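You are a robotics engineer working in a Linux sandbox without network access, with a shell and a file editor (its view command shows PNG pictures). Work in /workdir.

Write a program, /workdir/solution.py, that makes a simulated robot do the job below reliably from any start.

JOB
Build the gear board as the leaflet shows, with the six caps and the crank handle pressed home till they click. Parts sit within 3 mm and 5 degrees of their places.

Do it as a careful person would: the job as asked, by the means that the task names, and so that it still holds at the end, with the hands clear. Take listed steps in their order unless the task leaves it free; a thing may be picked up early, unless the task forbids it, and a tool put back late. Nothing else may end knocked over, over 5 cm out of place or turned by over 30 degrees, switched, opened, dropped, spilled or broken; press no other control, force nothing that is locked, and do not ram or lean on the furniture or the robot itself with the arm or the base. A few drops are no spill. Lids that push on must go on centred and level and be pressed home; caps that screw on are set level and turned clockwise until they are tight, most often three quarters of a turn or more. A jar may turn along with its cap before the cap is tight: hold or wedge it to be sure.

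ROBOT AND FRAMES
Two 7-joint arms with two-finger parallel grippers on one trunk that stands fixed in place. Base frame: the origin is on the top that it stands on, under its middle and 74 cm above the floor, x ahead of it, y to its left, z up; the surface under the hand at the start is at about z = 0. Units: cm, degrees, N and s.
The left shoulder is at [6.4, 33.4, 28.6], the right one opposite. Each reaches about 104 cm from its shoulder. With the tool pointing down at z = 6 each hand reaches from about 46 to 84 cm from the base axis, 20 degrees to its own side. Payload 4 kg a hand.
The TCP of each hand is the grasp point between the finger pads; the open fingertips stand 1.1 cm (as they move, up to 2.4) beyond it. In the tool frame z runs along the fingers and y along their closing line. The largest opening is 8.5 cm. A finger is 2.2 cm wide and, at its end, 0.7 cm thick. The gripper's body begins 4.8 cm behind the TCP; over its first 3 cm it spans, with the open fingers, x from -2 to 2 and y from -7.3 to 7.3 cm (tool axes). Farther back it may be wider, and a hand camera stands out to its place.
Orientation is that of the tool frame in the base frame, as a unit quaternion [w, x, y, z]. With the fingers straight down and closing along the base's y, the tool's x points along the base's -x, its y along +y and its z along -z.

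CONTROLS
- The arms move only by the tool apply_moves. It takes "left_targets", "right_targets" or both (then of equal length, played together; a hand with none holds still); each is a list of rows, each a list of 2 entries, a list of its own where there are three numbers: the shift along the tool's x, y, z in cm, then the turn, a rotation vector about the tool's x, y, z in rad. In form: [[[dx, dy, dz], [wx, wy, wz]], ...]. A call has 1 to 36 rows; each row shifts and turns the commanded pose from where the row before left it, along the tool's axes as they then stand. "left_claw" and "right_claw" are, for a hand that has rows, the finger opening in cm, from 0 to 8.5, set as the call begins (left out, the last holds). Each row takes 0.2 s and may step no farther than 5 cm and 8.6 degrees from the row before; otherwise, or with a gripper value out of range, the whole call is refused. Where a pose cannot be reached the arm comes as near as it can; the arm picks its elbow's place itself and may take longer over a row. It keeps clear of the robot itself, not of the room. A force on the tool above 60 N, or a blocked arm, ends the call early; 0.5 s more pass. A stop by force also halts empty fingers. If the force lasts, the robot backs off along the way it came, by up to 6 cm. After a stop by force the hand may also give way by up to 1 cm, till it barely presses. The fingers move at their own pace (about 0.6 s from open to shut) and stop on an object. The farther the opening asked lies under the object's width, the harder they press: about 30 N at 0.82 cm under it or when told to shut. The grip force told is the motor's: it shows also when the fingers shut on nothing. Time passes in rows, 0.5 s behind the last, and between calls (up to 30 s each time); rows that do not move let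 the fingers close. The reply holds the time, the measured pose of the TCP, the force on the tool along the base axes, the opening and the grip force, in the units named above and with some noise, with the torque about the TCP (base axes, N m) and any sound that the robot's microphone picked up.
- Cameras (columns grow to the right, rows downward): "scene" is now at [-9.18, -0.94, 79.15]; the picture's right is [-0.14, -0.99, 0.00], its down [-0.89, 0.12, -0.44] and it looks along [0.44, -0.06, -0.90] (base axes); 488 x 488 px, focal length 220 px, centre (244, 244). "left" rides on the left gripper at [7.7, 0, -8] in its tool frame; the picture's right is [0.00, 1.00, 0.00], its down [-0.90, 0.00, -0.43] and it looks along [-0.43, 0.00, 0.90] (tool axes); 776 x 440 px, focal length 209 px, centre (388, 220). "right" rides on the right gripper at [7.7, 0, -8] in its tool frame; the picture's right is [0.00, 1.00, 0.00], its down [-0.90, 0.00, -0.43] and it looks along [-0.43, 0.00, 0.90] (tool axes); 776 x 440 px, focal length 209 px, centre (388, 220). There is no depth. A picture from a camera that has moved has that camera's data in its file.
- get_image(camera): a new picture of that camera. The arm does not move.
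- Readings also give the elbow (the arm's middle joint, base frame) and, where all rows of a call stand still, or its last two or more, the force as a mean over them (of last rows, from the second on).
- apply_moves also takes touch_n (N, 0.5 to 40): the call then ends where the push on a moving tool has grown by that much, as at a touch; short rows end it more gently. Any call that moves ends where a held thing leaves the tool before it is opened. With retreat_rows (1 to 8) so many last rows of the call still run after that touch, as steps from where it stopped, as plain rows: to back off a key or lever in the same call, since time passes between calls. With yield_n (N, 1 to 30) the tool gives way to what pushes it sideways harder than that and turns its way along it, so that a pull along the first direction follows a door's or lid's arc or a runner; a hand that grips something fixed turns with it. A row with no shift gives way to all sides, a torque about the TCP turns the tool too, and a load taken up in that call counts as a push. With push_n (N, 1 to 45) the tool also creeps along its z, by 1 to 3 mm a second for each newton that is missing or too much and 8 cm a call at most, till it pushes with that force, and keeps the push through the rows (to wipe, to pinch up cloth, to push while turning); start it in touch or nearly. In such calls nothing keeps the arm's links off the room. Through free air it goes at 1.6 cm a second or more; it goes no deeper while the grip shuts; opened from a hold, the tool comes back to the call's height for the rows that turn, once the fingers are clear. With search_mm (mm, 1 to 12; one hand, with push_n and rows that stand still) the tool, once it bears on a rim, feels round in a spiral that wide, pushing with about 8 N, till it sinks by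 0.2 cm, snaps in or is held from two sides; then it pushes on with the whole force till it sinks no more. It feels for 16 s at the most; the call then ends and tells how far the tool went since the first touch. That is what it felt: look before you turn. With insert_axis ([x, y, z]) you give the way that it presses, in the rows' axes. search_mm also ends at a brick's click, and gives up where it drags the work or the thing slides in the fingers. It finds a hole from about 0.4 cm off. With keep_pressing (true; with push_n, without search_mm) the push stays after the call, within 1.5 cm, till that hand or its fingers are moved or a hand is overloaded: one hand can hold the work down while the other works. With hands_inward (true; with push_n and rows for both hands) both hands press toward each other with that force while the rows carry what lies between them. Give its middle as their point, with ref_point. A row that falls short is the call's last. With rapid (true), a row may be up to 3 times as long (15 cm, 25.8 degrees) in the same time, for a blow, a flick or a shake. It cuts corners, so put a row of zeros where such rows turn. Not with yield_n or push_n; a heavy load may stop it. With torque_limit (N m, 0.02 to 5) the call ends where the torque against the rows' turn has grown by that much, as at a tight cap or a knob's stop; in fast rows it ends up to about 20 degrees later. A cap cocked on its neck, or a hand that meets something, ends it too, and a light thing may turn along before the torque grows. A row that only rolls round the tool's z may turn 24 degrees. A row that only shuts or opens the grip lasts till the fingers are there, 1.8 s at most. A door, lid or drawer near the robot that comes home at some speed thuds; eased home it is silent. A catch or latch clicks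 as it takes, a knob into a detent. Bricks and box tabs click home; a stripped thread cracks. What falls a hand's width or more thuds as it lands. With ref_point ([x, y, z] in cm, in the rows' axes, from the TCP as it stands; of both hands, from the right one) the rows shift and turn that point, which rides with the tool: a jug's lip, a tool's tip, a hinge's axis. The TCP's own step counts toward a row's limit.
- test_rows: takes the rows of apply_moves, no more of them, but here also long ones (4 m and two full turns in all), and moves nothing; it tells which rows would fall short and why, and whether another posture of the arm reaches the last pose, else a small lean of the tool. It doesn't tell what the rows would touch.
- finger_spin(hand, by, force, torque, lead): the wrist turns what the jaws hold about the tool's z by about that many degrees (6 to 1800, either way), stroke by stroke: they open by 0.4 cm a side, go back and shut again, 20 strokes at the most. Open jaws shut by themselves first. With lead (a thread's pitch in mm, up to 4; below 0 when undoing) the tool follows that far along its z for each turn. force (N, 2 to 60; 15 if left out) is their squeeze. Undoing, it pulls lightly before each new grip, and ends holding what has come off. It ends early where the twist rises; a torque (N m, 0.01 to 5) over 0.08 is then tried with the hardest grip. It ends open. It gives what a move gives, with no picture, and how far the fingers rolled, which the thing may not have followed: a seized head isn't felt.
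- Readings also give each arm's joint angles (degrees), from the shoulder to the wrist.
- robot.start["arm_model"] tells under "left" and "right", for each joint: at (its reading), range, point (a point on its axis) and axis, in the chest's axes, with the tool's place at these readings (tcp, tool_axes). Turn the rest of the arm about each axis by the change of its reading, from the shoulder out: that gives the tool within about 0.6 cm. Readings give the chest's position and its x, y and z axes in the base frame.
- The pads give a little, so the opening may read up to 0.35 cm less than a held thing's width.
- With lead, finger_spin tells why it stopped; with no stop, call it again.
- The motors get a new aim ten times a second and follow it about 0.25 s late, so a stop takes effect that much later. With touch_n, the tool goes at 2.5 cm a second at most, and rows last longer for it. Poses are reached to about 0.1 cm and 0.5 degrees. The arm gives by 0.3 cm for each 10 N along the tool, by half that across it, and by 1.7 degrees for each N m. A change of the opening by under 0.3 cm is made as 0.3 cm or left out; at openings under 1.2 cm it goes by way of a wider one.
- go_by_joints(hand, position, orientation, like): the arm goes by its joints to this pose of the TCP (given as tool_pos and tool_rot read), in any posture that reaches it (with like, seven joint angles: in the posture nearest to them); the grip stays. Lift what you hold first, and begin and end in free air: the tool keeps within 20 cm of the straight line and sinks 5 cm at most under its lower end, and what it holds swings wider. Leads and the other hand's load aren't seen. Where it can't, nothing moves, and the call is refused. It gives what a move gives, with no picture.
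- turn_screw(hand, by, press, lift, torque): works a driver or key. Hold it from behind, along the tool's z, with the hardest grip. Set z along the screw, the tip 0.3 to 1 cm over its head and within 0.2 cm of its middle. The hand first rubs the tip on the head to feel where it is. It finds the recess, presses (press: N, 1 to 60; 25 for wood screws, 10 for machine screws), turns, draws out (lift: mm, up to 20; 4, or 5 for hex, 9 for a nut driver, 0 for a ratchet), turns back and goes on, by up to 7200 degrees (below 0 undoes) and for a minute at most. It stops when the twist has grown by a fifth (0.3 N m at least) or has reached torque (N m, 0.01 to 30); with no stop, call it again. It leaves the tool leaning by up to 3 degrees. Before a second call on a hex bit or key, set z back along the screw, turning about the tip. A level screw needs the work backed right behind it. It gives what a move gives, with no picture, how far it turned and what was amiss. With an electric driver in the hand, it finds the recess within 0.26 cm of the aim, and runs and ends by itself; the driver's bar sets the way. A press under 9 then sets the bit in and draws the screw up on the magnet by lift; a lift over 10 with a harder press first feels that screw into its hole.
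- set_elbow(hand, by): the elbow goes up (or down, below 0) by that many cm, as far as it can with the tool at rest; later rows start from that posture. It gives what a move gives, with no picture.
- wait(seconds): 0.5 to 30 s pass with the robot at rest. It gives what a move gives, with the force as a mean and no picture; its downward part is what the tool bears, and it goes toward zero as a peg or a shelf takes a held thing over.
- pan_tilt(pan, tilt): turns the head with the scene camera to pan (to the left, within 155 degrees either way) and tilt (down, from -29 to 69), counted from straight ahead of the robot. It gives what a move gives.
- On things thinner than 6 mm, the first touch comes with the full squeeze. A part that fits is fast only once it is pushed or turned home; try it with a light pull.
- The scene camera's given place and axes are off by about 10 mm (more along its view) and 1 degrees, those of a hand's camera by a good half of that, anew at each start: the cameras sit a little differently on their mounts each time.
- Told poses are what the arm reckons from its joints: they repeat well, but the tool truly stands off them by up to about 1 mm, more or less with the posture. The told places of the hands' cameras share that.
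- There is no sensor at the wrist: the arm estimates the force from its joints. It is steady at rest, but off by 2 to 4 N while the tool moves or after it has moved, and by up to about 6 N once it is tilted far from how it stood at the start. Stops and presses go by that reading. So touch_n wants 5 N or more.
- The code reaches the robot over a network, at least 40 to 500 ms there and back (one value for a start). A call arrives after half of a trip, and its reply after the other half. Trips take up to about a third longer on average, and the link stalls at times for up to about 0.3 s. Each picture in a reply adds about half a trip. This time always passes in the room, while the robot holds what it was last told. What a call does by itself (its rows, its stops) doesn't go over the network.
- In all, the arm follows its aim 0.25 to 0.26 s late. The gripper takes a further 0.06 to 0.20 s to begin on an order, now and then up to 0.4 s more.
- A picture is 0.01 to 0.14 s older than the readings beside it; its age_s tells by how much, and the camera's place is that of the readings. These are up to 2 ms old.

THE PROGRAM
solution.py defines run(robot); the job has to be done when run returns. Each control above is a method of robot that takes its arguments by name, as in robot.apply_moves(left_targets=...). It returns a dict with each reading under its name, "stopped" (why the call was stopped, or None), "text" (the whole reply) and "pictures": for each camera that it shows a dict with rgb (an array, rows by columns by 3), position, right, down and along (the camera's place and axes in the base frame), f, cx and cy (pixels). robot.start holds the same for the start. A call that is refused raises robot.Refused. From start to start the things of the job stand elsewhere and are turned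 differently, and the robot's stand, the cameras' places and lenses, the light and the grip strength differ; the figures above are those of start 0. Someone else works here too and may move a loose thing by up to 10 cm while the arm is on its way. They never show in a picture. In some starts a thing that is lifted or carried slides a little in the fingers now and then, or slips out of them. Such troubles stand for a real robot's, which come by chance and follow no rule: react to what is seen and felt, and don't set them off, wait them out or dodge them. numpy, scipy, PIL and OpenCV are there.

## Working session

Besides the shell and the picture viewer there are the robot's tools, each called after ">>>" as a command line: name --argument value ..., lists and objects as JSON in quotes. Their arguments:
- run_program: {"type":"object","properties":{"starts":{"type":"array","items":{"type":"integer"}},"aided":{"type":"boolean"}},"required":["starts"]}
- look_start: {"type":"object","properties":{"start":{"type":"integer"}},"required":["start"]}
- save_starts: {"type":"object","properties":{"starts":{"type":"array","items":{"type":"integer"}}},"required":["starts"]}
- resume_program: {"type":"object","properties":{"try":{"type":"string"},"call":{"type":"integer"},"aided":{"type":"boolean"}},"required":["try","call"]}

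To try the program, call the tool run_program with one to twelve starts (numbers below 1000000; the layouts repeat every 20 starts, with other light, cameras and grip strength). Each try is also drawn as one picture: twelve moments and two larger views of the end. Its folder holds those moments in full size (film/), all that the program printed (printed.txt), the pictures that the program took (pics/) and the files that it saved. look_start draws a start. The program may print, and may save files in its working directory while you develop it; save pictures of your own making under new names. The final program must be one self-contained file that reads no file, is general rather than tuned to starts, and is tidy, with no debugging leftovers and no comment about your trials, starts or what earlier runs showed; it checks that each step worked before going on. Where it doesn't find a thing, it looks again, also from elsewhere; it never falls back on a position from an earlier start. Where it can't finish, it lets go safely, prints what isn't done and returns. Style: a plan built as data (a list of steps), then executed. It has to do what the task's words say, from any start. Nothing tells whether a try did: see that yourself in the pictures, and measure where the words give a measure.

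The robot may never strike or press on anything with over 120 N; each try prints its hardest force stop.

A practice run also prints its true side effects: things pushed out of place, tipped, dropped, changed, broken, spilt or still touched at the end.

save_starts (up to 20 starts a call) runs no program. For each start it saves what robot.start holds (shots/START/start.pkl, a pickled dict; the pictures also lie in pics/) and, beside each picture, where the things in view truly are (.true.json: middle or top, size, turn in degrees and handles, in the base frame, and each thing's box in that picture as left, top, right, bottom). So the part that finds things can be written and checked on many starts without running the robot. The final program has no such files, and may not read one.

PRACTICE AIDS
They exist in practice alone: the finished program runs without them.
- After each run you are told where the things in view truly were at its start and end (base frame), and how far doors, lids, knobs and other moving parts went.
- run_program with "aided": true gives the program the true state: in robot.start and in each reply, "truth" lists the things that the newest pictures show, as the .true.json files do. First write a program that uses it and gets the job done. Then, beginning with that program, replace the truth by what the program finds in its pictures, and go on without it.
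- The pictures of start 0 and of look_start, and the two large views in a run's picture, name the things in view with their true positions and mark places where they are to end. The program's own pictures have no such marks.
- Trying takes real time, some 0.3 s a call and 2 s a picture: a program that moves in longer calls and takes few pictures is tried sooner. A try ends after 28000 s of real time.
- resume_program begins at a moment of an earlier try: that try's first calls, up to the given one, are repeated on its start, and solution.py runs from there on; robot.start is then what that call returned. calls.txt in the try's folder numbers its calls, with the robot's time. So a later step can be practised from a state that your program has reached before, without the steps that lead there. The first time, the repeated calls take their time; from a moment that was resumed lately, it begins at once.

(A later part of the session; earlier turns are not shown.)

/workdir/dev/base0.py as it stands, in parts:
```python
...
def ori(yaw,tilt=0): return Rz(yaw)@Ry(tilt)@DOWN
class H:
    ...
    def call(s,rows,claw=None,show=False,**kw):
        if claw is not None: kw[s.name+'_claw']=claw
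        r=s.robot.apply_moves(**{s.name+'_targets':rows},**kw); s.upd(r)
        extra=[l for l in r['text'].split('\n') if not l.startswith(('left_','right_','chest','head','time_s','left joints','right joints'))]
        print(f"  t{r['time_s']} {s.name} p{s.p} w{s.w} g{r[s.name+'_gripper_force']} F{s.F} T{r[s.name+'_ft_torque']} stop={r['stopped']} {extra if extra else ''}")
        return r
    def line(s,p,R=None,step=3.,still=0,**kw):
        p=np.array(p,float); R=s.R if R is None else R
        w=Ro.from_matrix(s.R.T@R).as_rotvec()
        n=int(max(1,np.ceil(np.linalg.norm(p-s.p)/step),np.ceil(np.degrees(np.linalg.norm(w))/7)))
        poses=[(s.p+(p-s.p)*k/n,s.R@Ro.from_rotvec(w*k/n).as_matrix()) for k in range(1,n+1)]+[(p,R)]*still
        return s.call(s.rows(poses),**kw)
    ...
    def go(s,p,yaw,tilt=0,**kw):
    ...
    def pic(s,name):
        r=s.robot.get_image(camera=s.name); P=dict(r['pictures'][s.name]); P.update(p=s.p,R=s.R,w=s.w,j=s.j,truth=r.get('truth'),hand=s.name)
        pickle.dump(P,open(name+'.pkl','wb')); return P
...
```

```bash
cd /workdir; d=$(ls -d runs/*_start0 | tail -1); cut -c1-330 $d/printed.txt | sed 's/stop=None//'
```

```text
  t3.0 left p[36.47 18.5  14.03] w8.53 g0.0 F[-1.3  0.5  0.6] T[0.04, -0.27, -0.02]  
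     err [-0.03  0.    0.03] [-0.006 -0.162  0.19 ] [36.3, 17.9, 13.8, 121.3, -6.3, 41.3, 75.4]
  t4.0 left p[36.51 18.5  14.02] w8.53 g0.0 F[-1.2  0.5  0.6] T[0.02, -0.26, -0.05]  
  t5.0 left p[36.51 18.5  14.02] w8.53 g0.0 F[-1.3  0.5  0.6] T[0.01, -0.27, -0.05]  
  t6.0 left p[36.51 18.5  14.02] w8.53 g0.1 F[-1.3  0.5  0.5] T[0.01, -0.27, -0.04]  
  t7.2 left p[36.51 18.5  14.03] w8.53 g0.0 F[-1.2  0.5  0.6] T[0.02, -0.27, -0.05]  
  t8.3 left p[36.49 18.42 13.99] w8.53 g0.1 F[-1.6  0.9  0.5] T[-0.06, -0.23, -0.05]  
  t9.5 left p[36.49 18.42 14.  ] w8.53 g0.0 F[-1.6  1.   0.5] T[-0.06, -0.23, -0.04]  
  t10.7 left p[36.51 18.51 13.99] w8.53 g0.1 F[-1.5  0.6  0.5] T[0.0, -0.25, -0.02]  
  t11.9 left p[36.4  18.52 14.02] w8.53 g0.0 F[-1.4  0.7  0.7] T[0.02, -0.19, 0.0]  
  t13.1 left p[36.51 18.49 14.02] w8.53 g0.0 F[-1.8  0.6  0.3] T[-0.04, -0.24, -0.01]  
  t14.1 left p[36.47 18.52  7.95] w4.52 g0.0 F[-0.9 -0.5  0. ] T[0.15, -0.06, 0.06]  
     err [-0.03  0.02 -0.05] [ 0.162 -0.006  0.028] [33.5, 26.1, 10.7, 125.2, -9.3, 29.5, 78.3]
  t15.0 left p[36.47 18.48  8.  ] w4.52 g0.0 F[-0.5 -0.4 -0.2] T[0.15, -0.02, 0.05]  
  t16.8 left p[36.51 18.48  4.04] w4.52 g0.0 F[-2.1  0.5  0. ] T[-0.05, -0.33, 0.14]  
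   TRUTH [([36.6, 18.5, 1.7], -84.0, 0, [0.4, 3.0])]
  t18.7 left p[36.51 18.48  4.03] w2.52 g25.8 F[-2.   0.5  0.2] T[-0.04, -0.31, 0.14]  
   TRUTH [([36.6, 18.5, 1.7], -85.0, 0, [0.4, 3.0])]
  t20.9 left p[36.57 18.51 10.55] w2.52 g25.8 F[-0.7  0.7 -1.3] T[-0.08, -0.1, 0.02]  
   TRUTH [([36.6, 18.5, 8.2], -85.0, 0, [6.9, 9.5])]
  t24.6 left p[27.68 -0.08 10.55] w2.52 g26.1 F[-1.2  1.6 -1.2] T[-0.06, -0.01, -0.12]  
     err [-0.03  -0.029  0.05 ] [-0.153 -0.206  0.077] [44.2, 29.1, -17.1, 112.6, 12.9, 39.9, 130.8]
  t25.6 left p[27.7  -0.03 10.6 ] w2.52 g25.7 F[-0.9  1.4 -1.5] T[-0.03, 0.01, -0.09]  
  t26.8 left p[27.71 -0.07  9.99] w2.52 g26.1 F[-0.4  1.3 -0.6] T[-0.15, 0.01, 0.12]  
   TRUTH [([27.8, -0.1, 7.6], 169.0, 0, [6.3, 8.9])]
  t30.6 left p[27.72 -0.02  5.99] w2.47 g25.9 F[-0.7  0.  -0.4] T[-0.08, -0.22, 0.23] stop=stopped in row 15 (left hand): the force on the tool changed by as much as was asked; the commanded pose now lies on the row's line, as far along as the tool got ["stopped in row 15 (left hand): the force on the tool changed by as much as 
   TRUTH [([27.8, 0.0, 3.7], 168.0, 0, [2.4, 5.0])]
  t31.8 left p[27.72 -0.02  5.99] w2.47 g26.2 F[-0.9  0.1 -0.9] T[-0.08, -0.21, 0.21]  
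  t33.4 left p[27.72 -0.02  5.98] w4.0 g0.0 F[-1.   0.3 -0.8] T[-0.07, -0.21, 0.22]  
   TRUTH [([27.8, 0.0, 3.7], 168.0, 0, [2.4, 5.0])]
  t35.5 left p[27.7  -0.04 12.03] w4.0 g0.0 F[-0.6  0.3 -0.7] T[-0.04, -0.13, -0.11]  
   TRUTH [([27.8, 0.0, 3.7], 168.0, 0, [2.4, 5.0])]
  t38.4 left p[33.94 25.03 19.97] w4.0 g0.2 F[-1.   0.5 -1.1] T[0.08, -0.28, 0.0]  
     err [-0.06  0.03 -0.03] [-0.322 -0.258  0.327] [6.6, 6.1, -9.5, 122.4, 0.9, 51.2, 153.0]
  t40.3 right p[ 34.83 -47.55  10.03] w3.95 g0.0 F[0.7 0.5 0.5] T[0.02, 0.08, 0.13]  
     err [-0.07 -0.05  0.03] [-0.113 -0.02   0.036] [-8.1, 22.7, 24.2, 126.9, -16.6, 33.3, -115.4]
  t41.3 right p[ 34.86 -47.56  10.08] w3.95 g0.0 F[0.7 0.5 0.8] T[0.03, 0.08, 0.15]  
  t43.7 right p[ 34.89 -47.47   3.17] w3.95 g0.0 F[ 0.8 -0.5  1.1] T[0.07, 0.04, 0.08]  
   TRUTH [([23.9, -41.5, 1.2], -136.0, 0, [0.4, 2.0]), ([23.7, -47.3, 1.2], -136.0, 0, [0.4, 2.0]), ([29.5, -41.6, 1.2], -136.0, 0, [0.4, 2.0]), ([29.3, -47.4, 1.2], -136.0, 0, [0.4, 2.0]), ([35.1, -41.7, 1.2], -136.0, 0, [0.4, 2.0]), ([34.9, -47.5, 1.2], -136.0, 0, [0.4, 2.0])]
  t45.6 right p[ 34.9  -47.47   3.18] w2.16 g25.9 F[ 0.8 -0.4  1.4] T[0.06, 0.05, 0.08]  
   TRUTH [([23.9, -41.5, 1.2], -136.0, 0, [0.4, 2.0]), ([23.7, -47.3, 1.2], -136.0, 0, [0.4, 2.0]), ([29.5, -41.6, 1.2], -136.0, 0, [0.4, 2.0]), ([29.3, -47.4, 1.2], -136.0, 0, [0.4, 2.0]), ([35.1, -41.7, 1.2], -136.0, 0, [0.4, 2.0]), ([34.9, -47.5, 1.2], -137.0, 0, [0.4, 2.0])]
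  t47.8 right p[ 34.9  -47.51   9.94] w2.16 g25.5 F[-1.1  0.6  1.2] T[-0.09, -0.27, 0.07]  
   TRUTH [([23.9, -41.5, 1.2], -136.0, 0, [0.4, 2.0]), ([23.7, -47.3, 1.2], -136.0, 0, [0.4, 2.0]), ([29.5, -41.6, 1.2], -136.0, 0, [0.4, 2.0]), ([29.3, -47.4, 1.2], -136.0, 0, [0.4, 2.0]), ([35.1, -41.7, 1.2], -136.0, 0, [0.4, 2.0]), ([34.9, -47.5, 8.0], -136.0, 0, [7.2, 8.7])]
  t51.9 right p[27.77  0.01  9.99] w2.16 g25.2 F[ 0.5 -0.1  1.5] T[0.04, -0.05, 0.0]  
     err [ 0.06   0.061 -0.01 ] [-0.    -0.324  0.   ] [60.3, 28.3, 5.0, 113.5, -3.5, 38.2, -143.1]
  t52.9 right p[27.8  -0.01 10.01] w2.16 g25.3 F[ 0.  -0.3  1.6] T[0.09, -0.12, 0.0]  
  t54.1 right p[27.71 -0.06  9.48] w2.16 g25.5 F[-0.3 -2.1  1.5] T[0.36, -0.12, 0.11]  
   TRUTH [([23.9, -41.5, 1.2], -136.0, 0, [0.4, 2.0]), ([23.7, -47.3, 1.2], -136.0, 0, [0.4, 2.0]), ([29.5, -41.6, 1.2], -136.0, 0, [0.4, 2.0]), ([29.3, -47.4, 1.2], -136.0, 0, [0.4, 2.0]), ([35.1, -41.7, 1.2], -136.0, 0, [0.4, 2.0]), ([27.7, 0.0, 7.5], -67.0, 0, [6.7, 8.3])]
  t58.5 right p[27.72 -0.11  8.02] w2.16 g25.6 F[ 1.3 -0.5  3. ] T[0.11, 0.04, 0.08] stop=stopped in row 18 (right hand): the force on the tool changed by as much as was asked; the commanded pose now lies on the row's line, as far along as the tool got ["stopped in row 18 (right hand): the force on the tool changed by as much as
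  t59.5 right p[27.72 -0.11  8.02] w2.16 g25.2 F[ 0.7 -0.7  2.8] T[0.13, 0.04, 0.07]  
   TRUTH [([23.9, -41.5, 1.2], -136.0, 0, [0.4, 2.0]), ([23.7, -47.3, 1.2], -136.0, 0, [0.4, 2.0]), ([29.5, -41.6, 1.2], -136.0, 0, [0.4, 2.0]), ([29.3, -47.4, 1.2], -136.0, 0, [0.4, 2.0]), ([35.1, -41.7, 1.2], -136.0, 0, [0.4, 2.0]), ([27.7, -0.1, 6.0], -67.0, 0, [5.2, 6.8])]
  t61.8 right p[27.78 -0.09  7.87] w2.16 g25.3 F[ 0.  -3.9 15.8] T[0.08, 0.07, 0.14]  ['heard: snap']
   TRUTH [([23.9, -41.5, 1.2], -136.0, 0, [0.4, 2.0]), ([23.7, -47.3, 1.2], -136.0, 0, [0.4, 2.0]), ([29.5, -41.6, 1.2], -136.0, 0, [0.4, 2.0]), ([29.3, -47.4, 1.2], -136.0, 0, [0.4, 2.0]), ([35.1, -41.7, 1.2], -136.0, 0, [0.4, 2.0]), ([27.8, -0.1, 5.9], -67.0, 0, [5.1, 6.7])]
  t64.1 right p[27.79  0.02  7.39] w2.16 g24.7 F[-1.5 -3.8 24.2] T[-0.1, 0.13, 0.16]  
   TRUTH [([23.9, -41.5, 1.2], -136.0, 0, [0.4, 2.0]), ([23.7, -47.3, 1.2], -136.0, 0, [0.4, 2.0]), ([29.5, -41.6, 1.2], -136.0, 0, [0.4, 2.0]), ([29.3, -47.4, 1.2], -136.0, 0, [0.4, 2.0]), ([35.1, -41.7, 1.2], -136.0, 0, [0.4, 2.0]), ([27.8, -0.1, 5.9], -69.0, 0, [5.1, 6.7])]
  t66.5 right p[27.79  0.02  7.37] w2.16 g24.6 F[-3.  -6.3 35.6] T[-0.15, 0.18, 0.18]  
   TRUTH [([23.9, -41.5, 1.2], -136.0, 0, [0.4, 2.0]), ([23.7, -47.3, 1.2], -136.0, 0, [0.4, 2.0]), ([29.5, -41.6, 1.2], -136.0, 0, [0.4, 2.0]), ([29.3, -47.4, 1.2], -136.0, 0, [0.4, 2.0]), ([35.1, -41.7, 1.2], -136.0, 0, [0.4, 2.0]), ([27.8, -0.1, 5.9], -69.0, 0, [5.1, 6.7])]
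  t68.9 right p[27.79  0.04  7.49] w4.0 g0.1 F[ 0.  -0.4  0.8] T[0.05, 0.01, 0.17]  ['heard: pop']
  t70.7 right p[27.64 -0.16 10.43] w4.0 g0.1 F[ 0.1 -0.8  0.2] T[0.06, -0.06, 0.17]  
   TRUTH [([23.9, -41.5, 1.2], -136.0, 0, [0.4, 2.0]), ([23.7, -47.3, 1.2], -136.0, 0, [0.4, 2.0]), ([29.5, -41.6, 1.2], -136.0, 0, [0.4, 2.0]), ([29.3, -47.4, 1.2], -136.0, 0, [0.4, 2.0]), ([35.1, -41.7, 1.2], -136.0, 0, [0.4, 2.0]), ([27.8, -0.1, 6.0], -69.0, 0, [5.2, 6.8])]
  t75.4 right p[ 40.47 -47.32  12.2 ] w4.0 g0.1 F[ 1.8 -0.7  0.5] T[0.12, 0.16, 0.13]  
     err [0.02 0.03 0.2 ] [-0.06   0.338  0.149] [-1.5, 25.3, 28.4, 116.4, -17.1, 42.6, -119.6]
  t77.1 right p[ 40.45 -47.41  12.21] w4.0 g0.1 F[ 1.6 -0.5  0.4] T[0.07, 0.12, 0.15]  
  t79.5 right p[ 40.42 -47.33   5.74] w4.0 g0.1 F[ 1.  -0.4  1.1] T[0.09, 0.08, 0.15]  
   TRUTH [([40.4, -47.4, 3.3], -136.0, 0, [0.6, 5.9])]
  t81.4 right p[ 40.42 -47.33   5.76] w1.77 g24.5 F[ 0.6 -0.4  1.5] T[0.12, 0.04, 0.13]  
   TRUTH [([40.4, -47.3, 3.3], -136.0, 0, [0.6, 5.9])]
  t84.1 right p[ 40.44 -47.33  12.97] w1.77 g24.5 F[0.2 0.8 1.2] T[-0.03, -0.11, 0.11]  
   TRUTH [([40.4, -47.3, 10.5], -136.0, 0, [7.8, 13.1])]
  t89.0 right p[25.06  0.34 13.01] w1.77 g24.2 F[0.3 0.1 0.7] T[0.08, -0.13, 0.08]  
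     err [-0.089 -0.06   0.01 ] [-0.114  0.01   0.13 ] [47.9, 25.2, -16.4, 112.8, 10.0, 43.5, -80.0]
  t90.0 right p[25.08  0.34 13.02] w1.77 g24.2 F[0.4 0.1 0.5] T[0.06, -0.14, 0.08]  
   TRUTH [([25.1, 0.3, 10.5], 14.0, 0, [7.9, 13.2])]
  t92.0 right p[25.12  0.39  9.54] w1.77 g23.8 F[ 0.  -0.4  1. ] T[-0.02, -0.07, 0.14]  
   TRUTH [([25.1, 0.4, 7.0], 14.0, 0, [4.4, 9.7])]
  t97.2 right p[25.2   0.52  7.78] w1.77 g24.8 F[0.  0.6 2.4] T[-0.11, -0.03, 0.17] stop=stopped in row 22 (right hand): the force on the tool changed by as much as was asked; the commanded pose now lies on the row's line, as far along as the tool got ["stopped in row 22 (right hand): the force on the tool changed by as much as 
  t98.1 right p[25.17  0.39  7.8 ] w1.77 g24.0 F[-0.2  0.7  2.2] T[-0.07, -0.07, 0.15]  
   TRUTH [([25.2, 0.4, 5.3], 14.0, 0, [2.6, 7.9])]
  t100.5 right p[25.21  0.52  7.64] w1.77 g23.8 F[-1.8 -1.3 15.5] T[-0.13, -0.06, 0.17]  
   TRUTH [([25.2, 0.5, 5.2], 13.0, 1, [2.5, 7.9])]
  t102.8 right p[25.2   0.53  6.6 ] w1.72 g22.8 F[-0.5 -1.8 18.2] T[-0.13, -0.09, 0.21]  
   TRUTH [([25.2, 0.5, 5.2], 13.0, 2, [2.5, 7.9])]
  t105.1 right p[25.21  0.55  5.74] w1.72 g22.6 F[-2.1 -5.4 33.9] T[-0.31, -0.16, 0.1]  
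   TRUTH [([25.2, 0.5, 5.2], 13.0, 3, [2.5, 7.9])]
  t107.3 right p[25.22  0.58  5.77] w4.0 g0.0 F[0.9 0.  1.7] T[0.07, 0.03, 0.09]  
  t109.5 right p[25.17  0.22 12.54] w4.0 g0.0 F[0.2 0.4 0.8] T[0.01, 0.04, 0.06]  
   TRUTH [([25.3, 0.5, 5.3], 15.0, 0, [2.6, 7.9])]
```

```bash
cd /workdir; cat > dev/mont.py <<'E'
import sys,pickle,numpy as np,cv2
d=sys.argv[1]; names=sys.argv[2].split(','); box=eval(sys.argv[3]) if len(sys.argv)>3 else (0,0,776,440); z=float(sys.argv[4]) if len(sys.argv)>4 else 1; nc=int(sys.argv[5]) if len(sys.argv)>5 else 3
ims=[]
for n in names:
    im=cv2.imread(f'{d}/{n}')[...,::-1] if n.endswith('png') else pickle.load(open(f'{d}/{n}.pkl','rb'))['rgb']
    im=cv2.resize(np.ascontiguousarray(im[box[1]:box[3],box[0]:box[2]]),None,fx=z,fy=z,interpolation=cv2.INTER_CUBIC); cv2.putText(im,n,(4,16),0,.6,(255,0,255),2); ims.append(im)
while len(ims)%nc: ims.append(ims[0]*0)
cv2.imwrite('dev/a.png',np.vstack([np.hstack(ims[i:i+nc]) for i in range(0,len(ims),nc)])[...,::-1])
E
python3 dev/mont.py runs/004_start0 a1,a3,a4,a6,b1,b2,b3,b4,b8,c1,c2,c4 "(258,130,518,390)" 1.8 4
```

```text
(no output)
```

View /workdir/dev/a.png

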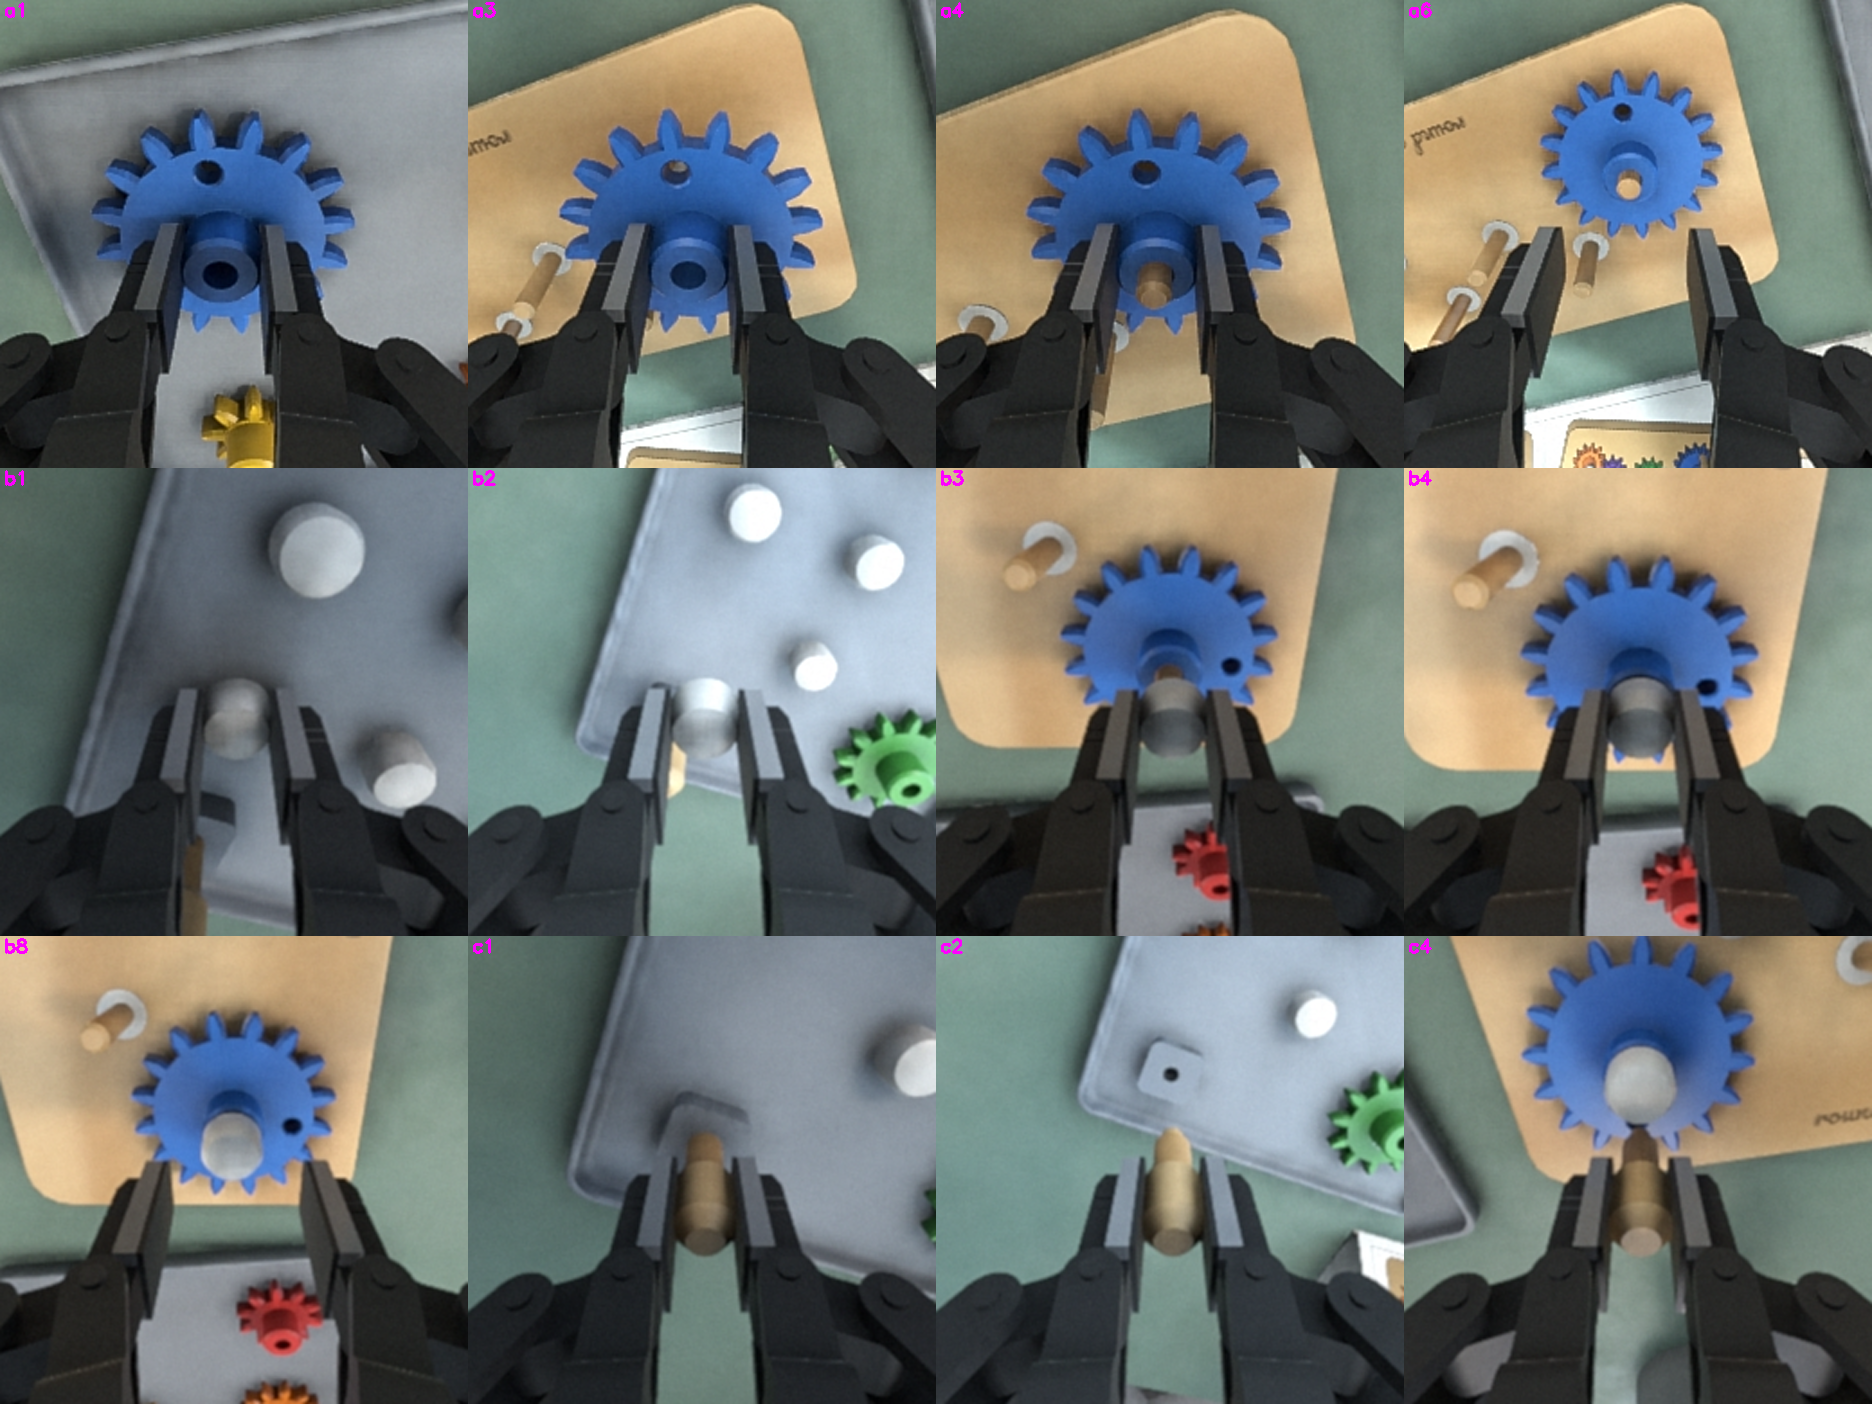

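```bash
cd /workdir; sed -i "s/stop={r\['stopped'\]} {extra if extra else ''}/{[e[:260] if not e.startswith('stopped in row') else e[:60] for e in extra] if extra else ''}/" dev/base0.py; cat dev/base0.py - > solution.py <<'E'
W=np.array([[-2.29,9.849],[2.262,5.759],[-0.133,1.258],[3.311,-3.15],[-0.793,-5.717],[-2.374,-10.576]])+[30,-9.9]
def run(robot):
    L,R=H(robot,'left'),H(robot,'right')
    def still(h,n=2,**kw): return h.call([[[0,0,0],[0,0,0]]]*n,**kw)
    def tr(h,name,tag=None):
        T=h.pic(tag)['truth'] if tag else h.r['truth']; print('   TRUTH',[(t['centre'],t['yaw'],t['tilt']) for t in T if t['name']==name and (name!='peg cap' or t['centre'][2]>1.5)])
    L.go((36.55,18.5,8),86,claw=4.5); still(L)
    L.line((36.55,18.5,4.1),ori(86),step=1,still=2)
    still(L,4,claw=0); L.pic('x')
    L.line((36.5,18.5,10.5),ori(86),step=1.5,still=2)
    L.go((*W[0],10.5),-20)
    for off in (.12,.2,.3):
        c=W[0]+[off,0]; L.line((*c,10.0),ori(-20),still=2); print('OFF',off)
        L.line((*c,7.),ori(-20),step=.15,touch_n=6); tr(L,'blue gear')
        if off==.3: r=still(L,8,push_n=8,search_mm=4); tr(L,'blue gear'); print({k:v for k,v in r.items() if not k.startswith(('left','right','truth','text'))}); break
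        L.line((*c,10.5),step=1,still=2)
    L.line((*L.p[:2],5.5),step=.3,touch_n=6); tr(L,'blue gear')
    still(L,3,claw=4); L.line((*W[0],12),step=1.5,still=2);  tr(L,'blue gear')
    # yellow with clashing teeth: tooth at -47 -> wanted 4.4+22.5 => turn by 29
    L.go((35.95,29.7,12),30); L.line((35.95,29.7,4.1),ori(30),step=1.5,still=2); still(L,4,claw=0)
    L.line((35.95,29.7,10.5),step=1.5,still=2); L.go((*W[1],10.5),59); L.line((*W[1],10),ori(59),still=2); tr(L,'yellow gear','y0')
    L.line((*W[1],5.5),ori(59),step=.3,touch_n=6); tr(L,'yellow gear');tr(L,'blue gear','y1')
    L.line(L.p+[0,0,.3],ori(37),still=1); L.line((*W[1],5.5),ori(37),step=.3,touch_n=6); tr(L,'yellow gear');tr(L,'blue gear')
    still(L,3,claw=4); L.line((*W[1],12),step=1.5,still=2);  tr(L,'yellow gear','y2')
    L.go((34,25,20),10)
    c=np.array([34.9,-47.5]); R.go((*c,10),20,claw=4); still(R)
    R.line((*c,3.2),ori(20),step=1,still=2); still(R,4,claw=0)
    R.line((*c,10),ori(20),step=1.5,still=2)
    R.go((*W[0],10),90); R.pic('x')
    for off in (.15,.25,.35):
        c=W[0]+[off,0]; R.line((*c,9.5),ori(90),still=2); print('OFF',off)
        R.line((*c,8.2),ori(90),step=.1,touch_n=6); tr(R,'peg cap')
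        if off==.35: r=still(R,8,push_n=8,search_mm=5); tr(R,'peg cap'); break
        R.line((*c,10),step=1,still=2)
    R.line((*R.p[:2],7.5),step=.1,touch_n=5); tr(R,'peg cap')
    still(R,3,claw=3.5); R.line((*W[0],11),step=1.5,still=3,); still(R,3,claw=0); R.line((*W[0],10),ori(90),still=2);tr(R,'peg cap','p0')
    R.line((*W[0],8.5),ori(90),step=.1,touch_n=5); tr(R,'peg cap')
    for f in (10,20,30,45): still(R,6,push_n=f); tr(R,'peg cap')
    R.line((*W[0],12),step=1.5,still=3); R.line((*W[0],12),step=1.5,still=3);tr(R,'peg cap')
    c=np.array([40.45,-47.35]);R.go((*c,12),-70,claw=4); still(R)
    R.line((*c,5.8),ori(-70),step=1,still=2); still(R,4,claw=0); 
    R.line((*c,13),ori(-70),step=1,still=2)
    R.go((*W[0],13),-10); P=R.pic('c1'); b=[t for t in P['truth'] if t['name']=='blue gear'][0]; a=np.radians(b['yaw'])
    c=W[0]+2.6*np.array([np.cos(a),np.sin(a)])
    R.line((*c,9.5),ori(-10),step=1,still=2); tr(R,'crank handle','c2')
    R.line((*c,7.),ori(-10),step=.1,touch_n=6); tr(R,'crank handle')
    still(R,3,claw=3); R.line((*c,12),step=1.5,still=3); tr(R,'crank handle','c3'); still(R,3,claw=0); R.line((*c,11),ori(-10),still=2)
    R.line((*c,9.5),ori(-10),step=.1,touch_n=5); tr(R,'crank handle')
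    for f in (10,20,30,45): still(R,6,push_n=f); tr(R,'crank handle')
    R.line((*c,14),step=1.5,still=3); R.line((*c,14),step=1.5,still=3,claw=4); tr(R,'crank handle','c4'); tr(R,'blue gear')
    R.go((30,-19,14),-10,claw=0); R.line((19.5,-14,14),ori(-10,15)); R.line((19.5,-14,3.3),ori(-10,15),step=1,still=2)
    R.line((22.5,-14,3.3),step=.1,touch_n=12); tr(R,'gear board'); R.line((19.5,-14,3.3),still=2); R.line((19.5,-14,14),still=2)
E
```

```text
(no output)
```

>>> run_program --starts '[0]' --aided true

```text
start 0: the program ran to its end; ended at 187 s after 92 calls; force stops 1, the hardest at 60 N; side effects: none; picture: runs/005_start0/film.png
truly, at the start (base frame, cm): gear board middle [30.0, -9.9, 3.0], turned -90.0 degrees; blue gear middle [36.6, 18.5, 1.7], turned -84.0 degrees; yellow gear middle [36.0, 29.7, 1.7], turned -47.0 degrees; green gear middle [39.2, -34.3, 1.7], turned -17.0 degrees; red gear middle [24.7, 16.3, 1.7], turned 27.0 degrees; purple gear middle [26.3, -33.8, 1.7], turned 57.0 degrees; orange gear middle [24.1, 27.9, 1.7], turned 101.0 degrees; peg cap middle [23.9, -41.5, 1.2], turned -136.0 degrees; peg cap middle [23.7, -47.3, 1.2], turned -136.0 degrees; peg cap middle [29.5, -41.6, 1.2], turned -136.0 degrees; peg cap middle [29.3, -47.4, 1.2], turned -136.0 degrees; peg cap middle [35.1, -41.7, 1.2], turned -136.0 degrees; peg cap middle [34.9, -47.5, 1.2], turned -136.0 degrees; crank handle middle [40.4, -47.4, 3.3], turned -136.0 degrees; leaflet middle [57.0, -9.9, 13.3], turned -90.0 degrees; grey cap tray middle [32.1, -40.2, 0.8], turned -91.0 degrees
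truly, at the end (base frame, cm): gear board middle [30.6, -9.8, 3.0], turned -89.0 degrees; blue gear middle [28.2, -0.1, 3.7], turned 167.0 degrees; yellow gear middle [32.8, -4.1, 3.7], turned -33.0 degrees; green gear middle [39.2, -34.3, 1.7], turned -17.0 degrees; red gear middle [24.7, 16.3, 1.7], turned 27.0 degrees; purple gear middle [26.3, -33.8, 1.7], turned 57.0 degrees; orange gear middle [24.1, 27.9, 1.7], turned 101.0 degrees; peg cap middle [23.9, -41.5, 1.2], turned -136.0 degrees; peg cap middle [23.7, -47.3, 1.2], turned -136.0 degrees; peg cap middle [29.5, -41.6, 1.2], turned -136.0 degrees; peg cap middle [29.3, -47.4, 1.2], turned -136.0 degrees; peg cap middle [35.1, -41.7, 1.2], turned -136.0 degrees; peg cap middle [28.2, -0.1, 5.9], turned -79.0 degrees; crank handle middle [8.0, 2.6, 0.9], turned -95.0 degrees; grey gear tray middle [30.1, 22.9, 0.7], turned -84.0 degrees; grey cap tray middle [32.1, -40.2, 0.8], turned -91.0 degrees
9] ['stopped in row 7 (right hand): the force on the tool changed']
   TRUTH [([25.0, 0.7, 8.3], -86.0, 48)]
  t152.7 right p[24.55  0.82  9.66] w2.99 g0.0 F[ 0.4 -0.8  2. ] T[0.09, -0.02, 0.1] 
  t154.3 right p[25.21  0.51 12.01] w2.99 g0.0 F[ 0.8 -2.   0.1] T[0.28, 0.1, 0.02] 
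   TRUTH [([8.0, 2.6, 0.9], -95.0, 90)]
  t156.0 right p[25.2   0.51 12.  ] w0.0 g23.5 F[ 0.7 -2.   0.3] T[0.31, 0.09, 0.02] 
  t157.2 right p[25.2   0.6  10.98] w0.0 g23.9 F[-0.2 -0.9  1.4] T[0.19, -0.12, -0.03] 
  t160.8 right p[25.24  0.64  9.54] w0.0 g23.4 F[ 0.3 -0.6  2.4] T[0.08, 0.07, 0.08] 
   TRUTH [([8.0, 2.6, 0.9], -95.0, 90)]
  t162.6 right p[25.18  0.57  8.44] w0.0 g23.0 F[-0.1 -0.1  1.5] T[0.06, -0.09, 0.14] 
   TRUTH [([8.0, 2.6, 0.9], -95.0, 90)]
  t164.4 right p[25.17  0.61  6.06] w0.0 g23.7 F[-0.3  0.1  1.6] T[0.02, -0.17, 0.17] 
   TRUTH [([8.0, 2.6, 0.9], -95.0, 90)]
  t166.2 right p[25.2   0.62  5.73] w0.0 g19.9 F[-2.9 -6.1 28.9] T[-0.09, -0.34, 0.05] 
   TRUTH [([8.0, 2.6, 0.9], -95.0, 90)]
  t167.9 right p[25.18  0.63  5.72] w0.0 g20.2 F[-4.9 -9.9 46.1] T[-0.19, -0.47, -0.02] 
   TRUTH [([8.0, 2.6, 0.9], -95.0, 90)]
  t168.9 right p[25.16  0.61  5.76] w0.0 g23.4 F[ 1.2 -1.2  2.2] T[0.3, 0.09, 0.15] ['stops so far: 1, the hardest at 60 N', 'stopped in row 2 (right hand): the force on the tool passed ']
  t171.3 right p[25.17  0.62 13.97] w4.0 g0.2 F[-1.9  0.2 -0.3] T[-0.09, -0.36, 0.18] ['stops so far: 1, the hardest at 60 N']
   TRUTH [([8.0, 2.6, 0.9], -95.0, 90)]
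   TRUTH [([28.0, -0.1, 3.7], 165.0, 0)]
  t173.4 right p[ 29.96 -19.01  14.  ] w0.0 g24.2 F[ 1.  -1.   1.8] T[0.14, 0.08, 0.07] ['stops so far: 1, the hardest at 60 N']
     err [-0.04 -0.01  0.  ] [ 0.343 -0.03   0.13 ] [-22.7, 26.8, -68.8, 129.2, 35.4, 46.0, 100.2]
  t175.0 right p[ 19.49 -13.98  13.92] w0.0 g24.1 F[0.4 0.8 1. ] T[-0.07, -0.04, 0.06] ['stops so far: 1, the hardest at 60 N']
  t178.2 right p[ 19.46 -14.01   3.37] w0.0 g24.3 F[0.4 2.5 0.1] T[-0.38, -0.04, 0.17] ['stops so far: 1, the hardest at 60 N']
  t184.1 right p[ 21.39 -14.04   3.31] w0.0 g23.8 F[0.3 0.  0.1] T[-0.01, -0.11, 0.07] ['stops so far: 1, the hardest at 60 N', 'stopped in row 26 (right hand): the force on the tool change']
   TRUTH [([30.6, -9.8, 3.0], -89.0, 0)]
  t185.2 right p[ 19.49 -13.96   3.28] w0.0 g23.8 F[ 1.2 -0.6 -0.7] T[0.07, 0.09, 0.11] ['stops so far: 1, the hardest at 60 N']
  t187.0 right p[ 19.48 -13.88  13.99] w0.0 g24.1 F[0.9 0.4 0.2] T[-0.11, 0.0, 0.11] ['stops so far: 1, the hardest at 60 N']
```

```bash
cd /workdir; d=$(ls -d runs/*_start0 | tail -1); grep -v "  err" $d/printed.txt | cut -c1-420 | sed 's/ T\[[^]]*\]//' | head -90
```

```text
  t3.0 left p[36.52 18.56  8.02] w4.52 g0.0 F[-1.3  0.6  0.9] 
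  t4.0 left p[36.6  18.53  8.02] w4.52 g0.0 F[-1.4  0.9  0.5] 
  t5.8 left p[36.55 18.52  4.1 ] w4.52 g0.0 F[-0.9  0.5  0. ] 
  t7.6 left p[36.54 18.52  4.1 ] w2.52 g30.3 F[-0.8  0.5  0. ] 
  t9.7 left p[36.52 18.47 10.47] w2.52 g30.1 F[-0.9 -0.1 -1.3] 
  t13.3 left p[27.64 -0.04 10.38] w2.52 g29.7 F[ 0.1  1.3 -1.5] 
  t14.4 left p[27.8  -0.11 10.05] w2.52 g29.6 F[ 0.   0.9 -1. ] 
OFF 0.12
  t19.2 left p[27.81 -0.13  6.81] w2.52 g29.8 F[-0.9  1.  -0.5] 
   TRUTH [([27.8, -0.1, 4.4], 170.0, 0)]
  t21.0 left p[27.9  -0.03 10.59] w2.52 g30.0 F[-0.2  0.4 -1.3] 
  t22.2 left p[27.89 -0.07  9.94] w2.52 g29.8 F[-0.3  0.5 -0.7] 
OFF 0.2
  t26.8 left p[27.83 -0.07  6.95] w2.47 g29.3 F[-1.   1.  -0.7] 
   TRUTH [([27.8, -0.1, 4.6], 168.0, 1)]
  t28.6 left p[27.89 -0.01 10.56] w2.47 g29.6 F[-1.   0.3 -1.5] 
  t29.8 left p[28.09 -0.02  9.98] w2.47 g29.4 F[-1.7  0.  -0.5] 
OFF 0.3
  t33.2 left p[27.98 -0.09  8.26] w2.44 g29.5 F[-1.4 -1.4  0.2] ['stopped in row 14 (left hand): the force on the tool changed']
   TRUTH [([27.9, -0.1, 5.9], 162.0, 6)]
  t41.4 left p[27.86 -0.06  6.08] w2.44 g29.7 F[-1.7  1.   0.1] ['the left tool went since the first touch: [-0.13, 0.05, -2.16]', 'stopped in row 8 (left hand): it sank and bears again, or is']
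   TRUTH [([27.8, 0.0, 3.7], 161.0, 1)]
{'stopped': 'stopped in row 8 (left hand): it sank and bears again, or is held from two sides; the commanded pose is now the measured one', 'time_s': 41.4, 'the left tool went since the first touch': [-0.13, 0.05, -2.16], 'chest position': [0.01, -0.01, 28.59], 'chest axes': [[1.0, 0.0, 0.0], [0.0, 1.0, 0.0], [0.0, 0.0, 1.0]], 'head pan, tilt': [-7.8, 63.8], 'stopped in row 8 (left hand)': 'it sank and bears again, o
  t42.4 left p[27.86 -0.05  6.08] w2.44 g30.0 F[-1.7  1.3 -0.1] ['stopped in row 2 (left hand): the force on the tool changed ']
   TRUTH [([27.8, 0.0, 3.7], 161.0, 1)]
  t43.8 left p[27.86 -0.05  6.08] w4.03 g0.2 F[-1.5  1.  -0.5] 
  t45.6 left p[27.71 -0.11 12.  ] w4.03 g0.1 F[-0.6  0.8 -0.3] 
   TRUTH [([27.8, 0.0, 3.7], 161.0, 0)]
  t48.5 left p[35.93 29.83 11.97] w4.03 g0.0 F[-1.  -1.3 -0.1] 
  t50.6 left p[35.96 29.63  4.13] w4.03 g0.1 F[-1.1  0.1  0.8] 
  t52.4 left p[35.96 29.63  4.13] w2.47 g29.6 F[-1.1  0.1  0.9] 
  t54.4 left p[35.9  29.71 10.47] w2.47 g30.0 F[-1.   0.2 -0.7] 
  t57.4 left p[32.22 -4.14 10.44] w2.47 g29.2 F[-0.9  0.4 -0.4] 
  t58.6 left p[32.23 -4.13 10.04] w2.47 g29.7 F[-0.1  1.1  0.6] 
   TRUTH [([32.3, -4.1, 7.6], -18.0, 0)]
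  t62.7 left p[32.26 -4.13  6.09] w2.44 g29.6 F[-0.9  0.8  0.5] ['stopped in row 16 (left hand): the force on the tool changed']
   TRUTH [([32.4, -4.2, 3.7], -14.0, 0)]
   TRUTH [([27.8, 0.0, 3.7], 160.0, 0)]
  t64.4 left p[32.28 -4.12  6.41] w2.44 g29.5 F[-0.3  1.  -1.1] 
  t65.8 left p[32.28 -4.15  6.08] w2.44 g30.2 F[-0.6  1.1 -0.1] ['stopped in row 4 (left hand): the force on the tool changed ']
   TRUTH [([32.3, -4.2, 3.7], -36.0, 0)]
   TRUTH [([27.8, 0.0, 3.7], 166.0, 0)]
  t67.3 left p[32.29 -4.15  6.07] w4.03 g0.2 F[-0.4  0.8 -0.6] 
  t69.1 left p[32.22 -4.16 12.01] w4.03 g0.1 F[-1.   0.3 -0.7] 
   TRUTH [([32.3, -4.2, 3.7], -36.0, 0)]
  t72.1 left p[34.05 25.04 20.01] w4.03 g0.1 F[-0.8  0.  -0.8] 
  t74.0 right p[ 34.85 -47.49   9.96] w3.95 g0.0 F[0.9 0.1 1.8] 
  t75.0 right p[ 34.88 -47.5   10.01] w3.95 g0.0 F[0.9 0.3 1.8] 
  t77.4 right p[ 34.89 -47.59   3.23] w3.95 g0.0 F[ 1.2 -0.3  1.3] 
  t79.2 right p[ 34.88 -47.59   3.22] w2.16 g30.0 F[ 1.2 -0.3  1.3] 
  t81.2 right p[ 34.86 -47.44  10.03] w2.16 g29.6 F[-0.5 -0.3  1.1] 
  t85.9 right p[27.83 -0.11 10.05] w2.16 g29.7 F[1.2 0.3 0.7] 
  t88.0 right p[27.72 -0.03  9.47] w2.16 g29.6 F[ 0.6 -0.4  1.1] 
OFF 0.15
  t91.4 right p[27.87 -0.03  8.48] w2.16 g29.8 F[ 0.  -1.5  0.7] ['stopped in row 13 (right hand): the force on the tool change']
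   TRUTH [([27.9, 0.0, 6.5], -67.0, 1)]
  t92.8 right p[27.87 -0.08 10.03] w2.16 g29.7 F[ 0.4 -1.4  0.2] 
  t94.0 right p[27.98 -0.04  9.51] w2.16 g29.7 F[-0.5 -2.   0.7] 
OFF 0.25
  t97.5 right p[27.89 -0.03  8.52] w2.16 g29.6 F[-0.5 -0.4  1.4] ['stopped in row 14 (right hand): the force on the tool change']
   TRUTH [([27.9, 0.0, 6.5], -67.0, 2)]
  t98.9 right p[28.02 -0.04 10.02] w2.16 g30.2 F[ 0.6 -0.8 -0.2] 
  t100.1 right p[28.02 -0.    9.52] w2.16 g30.0 F[ 0.1 -1.3  0.4] 
OFF 0.35
  t103.5 right p[28.01 -0.03  8.6 ] w2.16 g29.7 F[ 0.1 -0.9  0.7] ['stopped in row 14 (right hand): the force on the tool change']
   TRUTH [([28.0, 0.0, 6.6], -67.0, 2)]
  t108.5 right p[27.92 -0.11  7.89] w2.16 g29.9 F[-0.6  0.1  2.3] ['the right tool went since the first touch: [-0.09, -0.08, -0.68]', 'heard: snap', 'stopped in row 8 (right hand): it sank and bears again, or i']
   TRUTH [([27.9, 0.0, 5.9], -67.0, 3)]
  t109.8 right p[27.92 -0.11  7.89] w2.16 g29.7 F[-0.4 -0.1  2.3] ['stopped in row 3 (right hand): the force on the tool changed']
   TRUTH [([27.9, 0.0, 5.9], -67.0, 3)]
  t111.2 right p[27.92 -0.11  7.89] w3.51 g0.1 F[ 0.1 -0.1  1.9] 
  t112.9 right p[27.7  -0.01 11.02] w3.51 g0.0 F[0.8 0.6 0.2] 
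  t114.5 right p[27.7  -0.01 11.01] w0.0 g22.4 F[0.7 0.6 0. ] 
  t115.7 right p[27.73 -0.13 10.03] w0.0 g21.7 F[0.3 0.1 1.3] 
   TRUTH [([27.9, -0.1, 5.9], -67.0, 0)]
  t118.9 right p[27.76 -0.06  9.05] w0.0 g22.5 F[-0.6 -0.8  1.1] ['stopped in row 12 (right hand): the force on the tool change']
   TRUTH [([27.9, -0.1, 5.9], -67.0, 0)]
  t120.7 right p[27.77 -0.05  9.04] w0.0 g19.8 F[-1.7 -2.5  9.6] 
   TRUTH [([27.9, -0.1, 5.9], -67.0, 0)]
  t122.5 right p[27.77 -0.05  9.03] w0.0 g19.8 F[-3.  -3.3 18.5] 
   TRUTH [([27.9, -0.1, 5.9], -67.0, 0)]
  t124.2 right p[27.77 -0.04  9.02] w0.0 g19.8 F[-4.5 -5.6 29.7] 
   TRUTH [([27.9, -0.1, 5.9], -67.0, 0)]
  t126.0 right p[27.77 -0.04  9.  ] w0.0 g20.3 F[-6.6 -9.3 45.6] 
   TRUTH [([27.9, -0.1, 5.9], -67.0, 0)]
  t127.8 right p[27.7  -0.1  10.11] w0.0 g22.8 F[-0.3 -0.5  0.2] 
  t129.4 right p[27.62 -0.01 12.  ] w0.0 g21.8 F[-0.6 -0.8  0.4] 
   TRUTH [([27.9, -0.1, 5.9], -67.0, 0)]
  t135.4 right p[ 40.59 -47.43  12.13] w4.0 g0.1 F[-0.1 -0.5  0.7] 
  t136.4 right p[ 40.61 -47.34  12.13] w4.0 g0.0 F[-0.1  0.   0.8] 
```

```bash
cd /workdir; d=$(ls -d runs/*_start0 | tail -1); grep -v "  err" $d/printed.txt | cut -c1-420 | sed 's/ T\[[^]]*\]//' | sed -n 91,101p; grep "passed" $d/printed.txt | cut -c1-300; python3 dev/mont.py $d y0,y1,y2,p0,c1,c2,c3,c4 "(258,100,518,360)" 1.8 4
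```

```text
  t138.8 right p[ 40.38 -47.26   5.87] w4.0 g0.1 F[0.3 0.6 2.6] 
  t140.6 right p[ 40.39 -47.27   5.88] w1.77 g29.7 F[0.4 0.5 3. ] 
  t143.1 right p[ 40.56 -47.37  12.98] w1.77 g30.2 F[ 1.1 -0.7  1.3] 
  t147.1 right p[27.56 -0.06 12.91] w1.77 g30.2 F[-0.2  0.   0.1] 
  t149.2 right p[24.75  0.61 10.06] w1.77 g30.2 F[-8.2 -2.7 16. ] 
   TRUTH [([25.2, 0.5, 8.5], -86.0, 41)]
  t151.3 right p[24.55  0.82  9.65] w1.77 g30.0 F[ 0.5 -0.6  1.9] ['stopped in row 7 (right hand): the force on the tool changed']
   TRUTH [([25.0, 0.7, 8.3], -86.0, 48)]
  t152.7 right p[24.55  0.82  9.66] w2.99 g0.0 F[ 0.4 -0.8  2. ] 
  t154.3 right p[25.21  0.51 12.01] w2.99 g0.0 F[ 0.8 -2.   0.1] 
   TRUTH [([8.0, 2.6, 0.9], -95.0, 90)]
  t168.9 right p[25.16  0.61  5.76] w0.0 g23.4 F[ 1.2 -1.2  2.2] T[0.3, 0.09, 0.15] ['stops so far: 1, the hardest at 60 N', 'stopped in row 2 (right hand): the force on the tool passed ']
```

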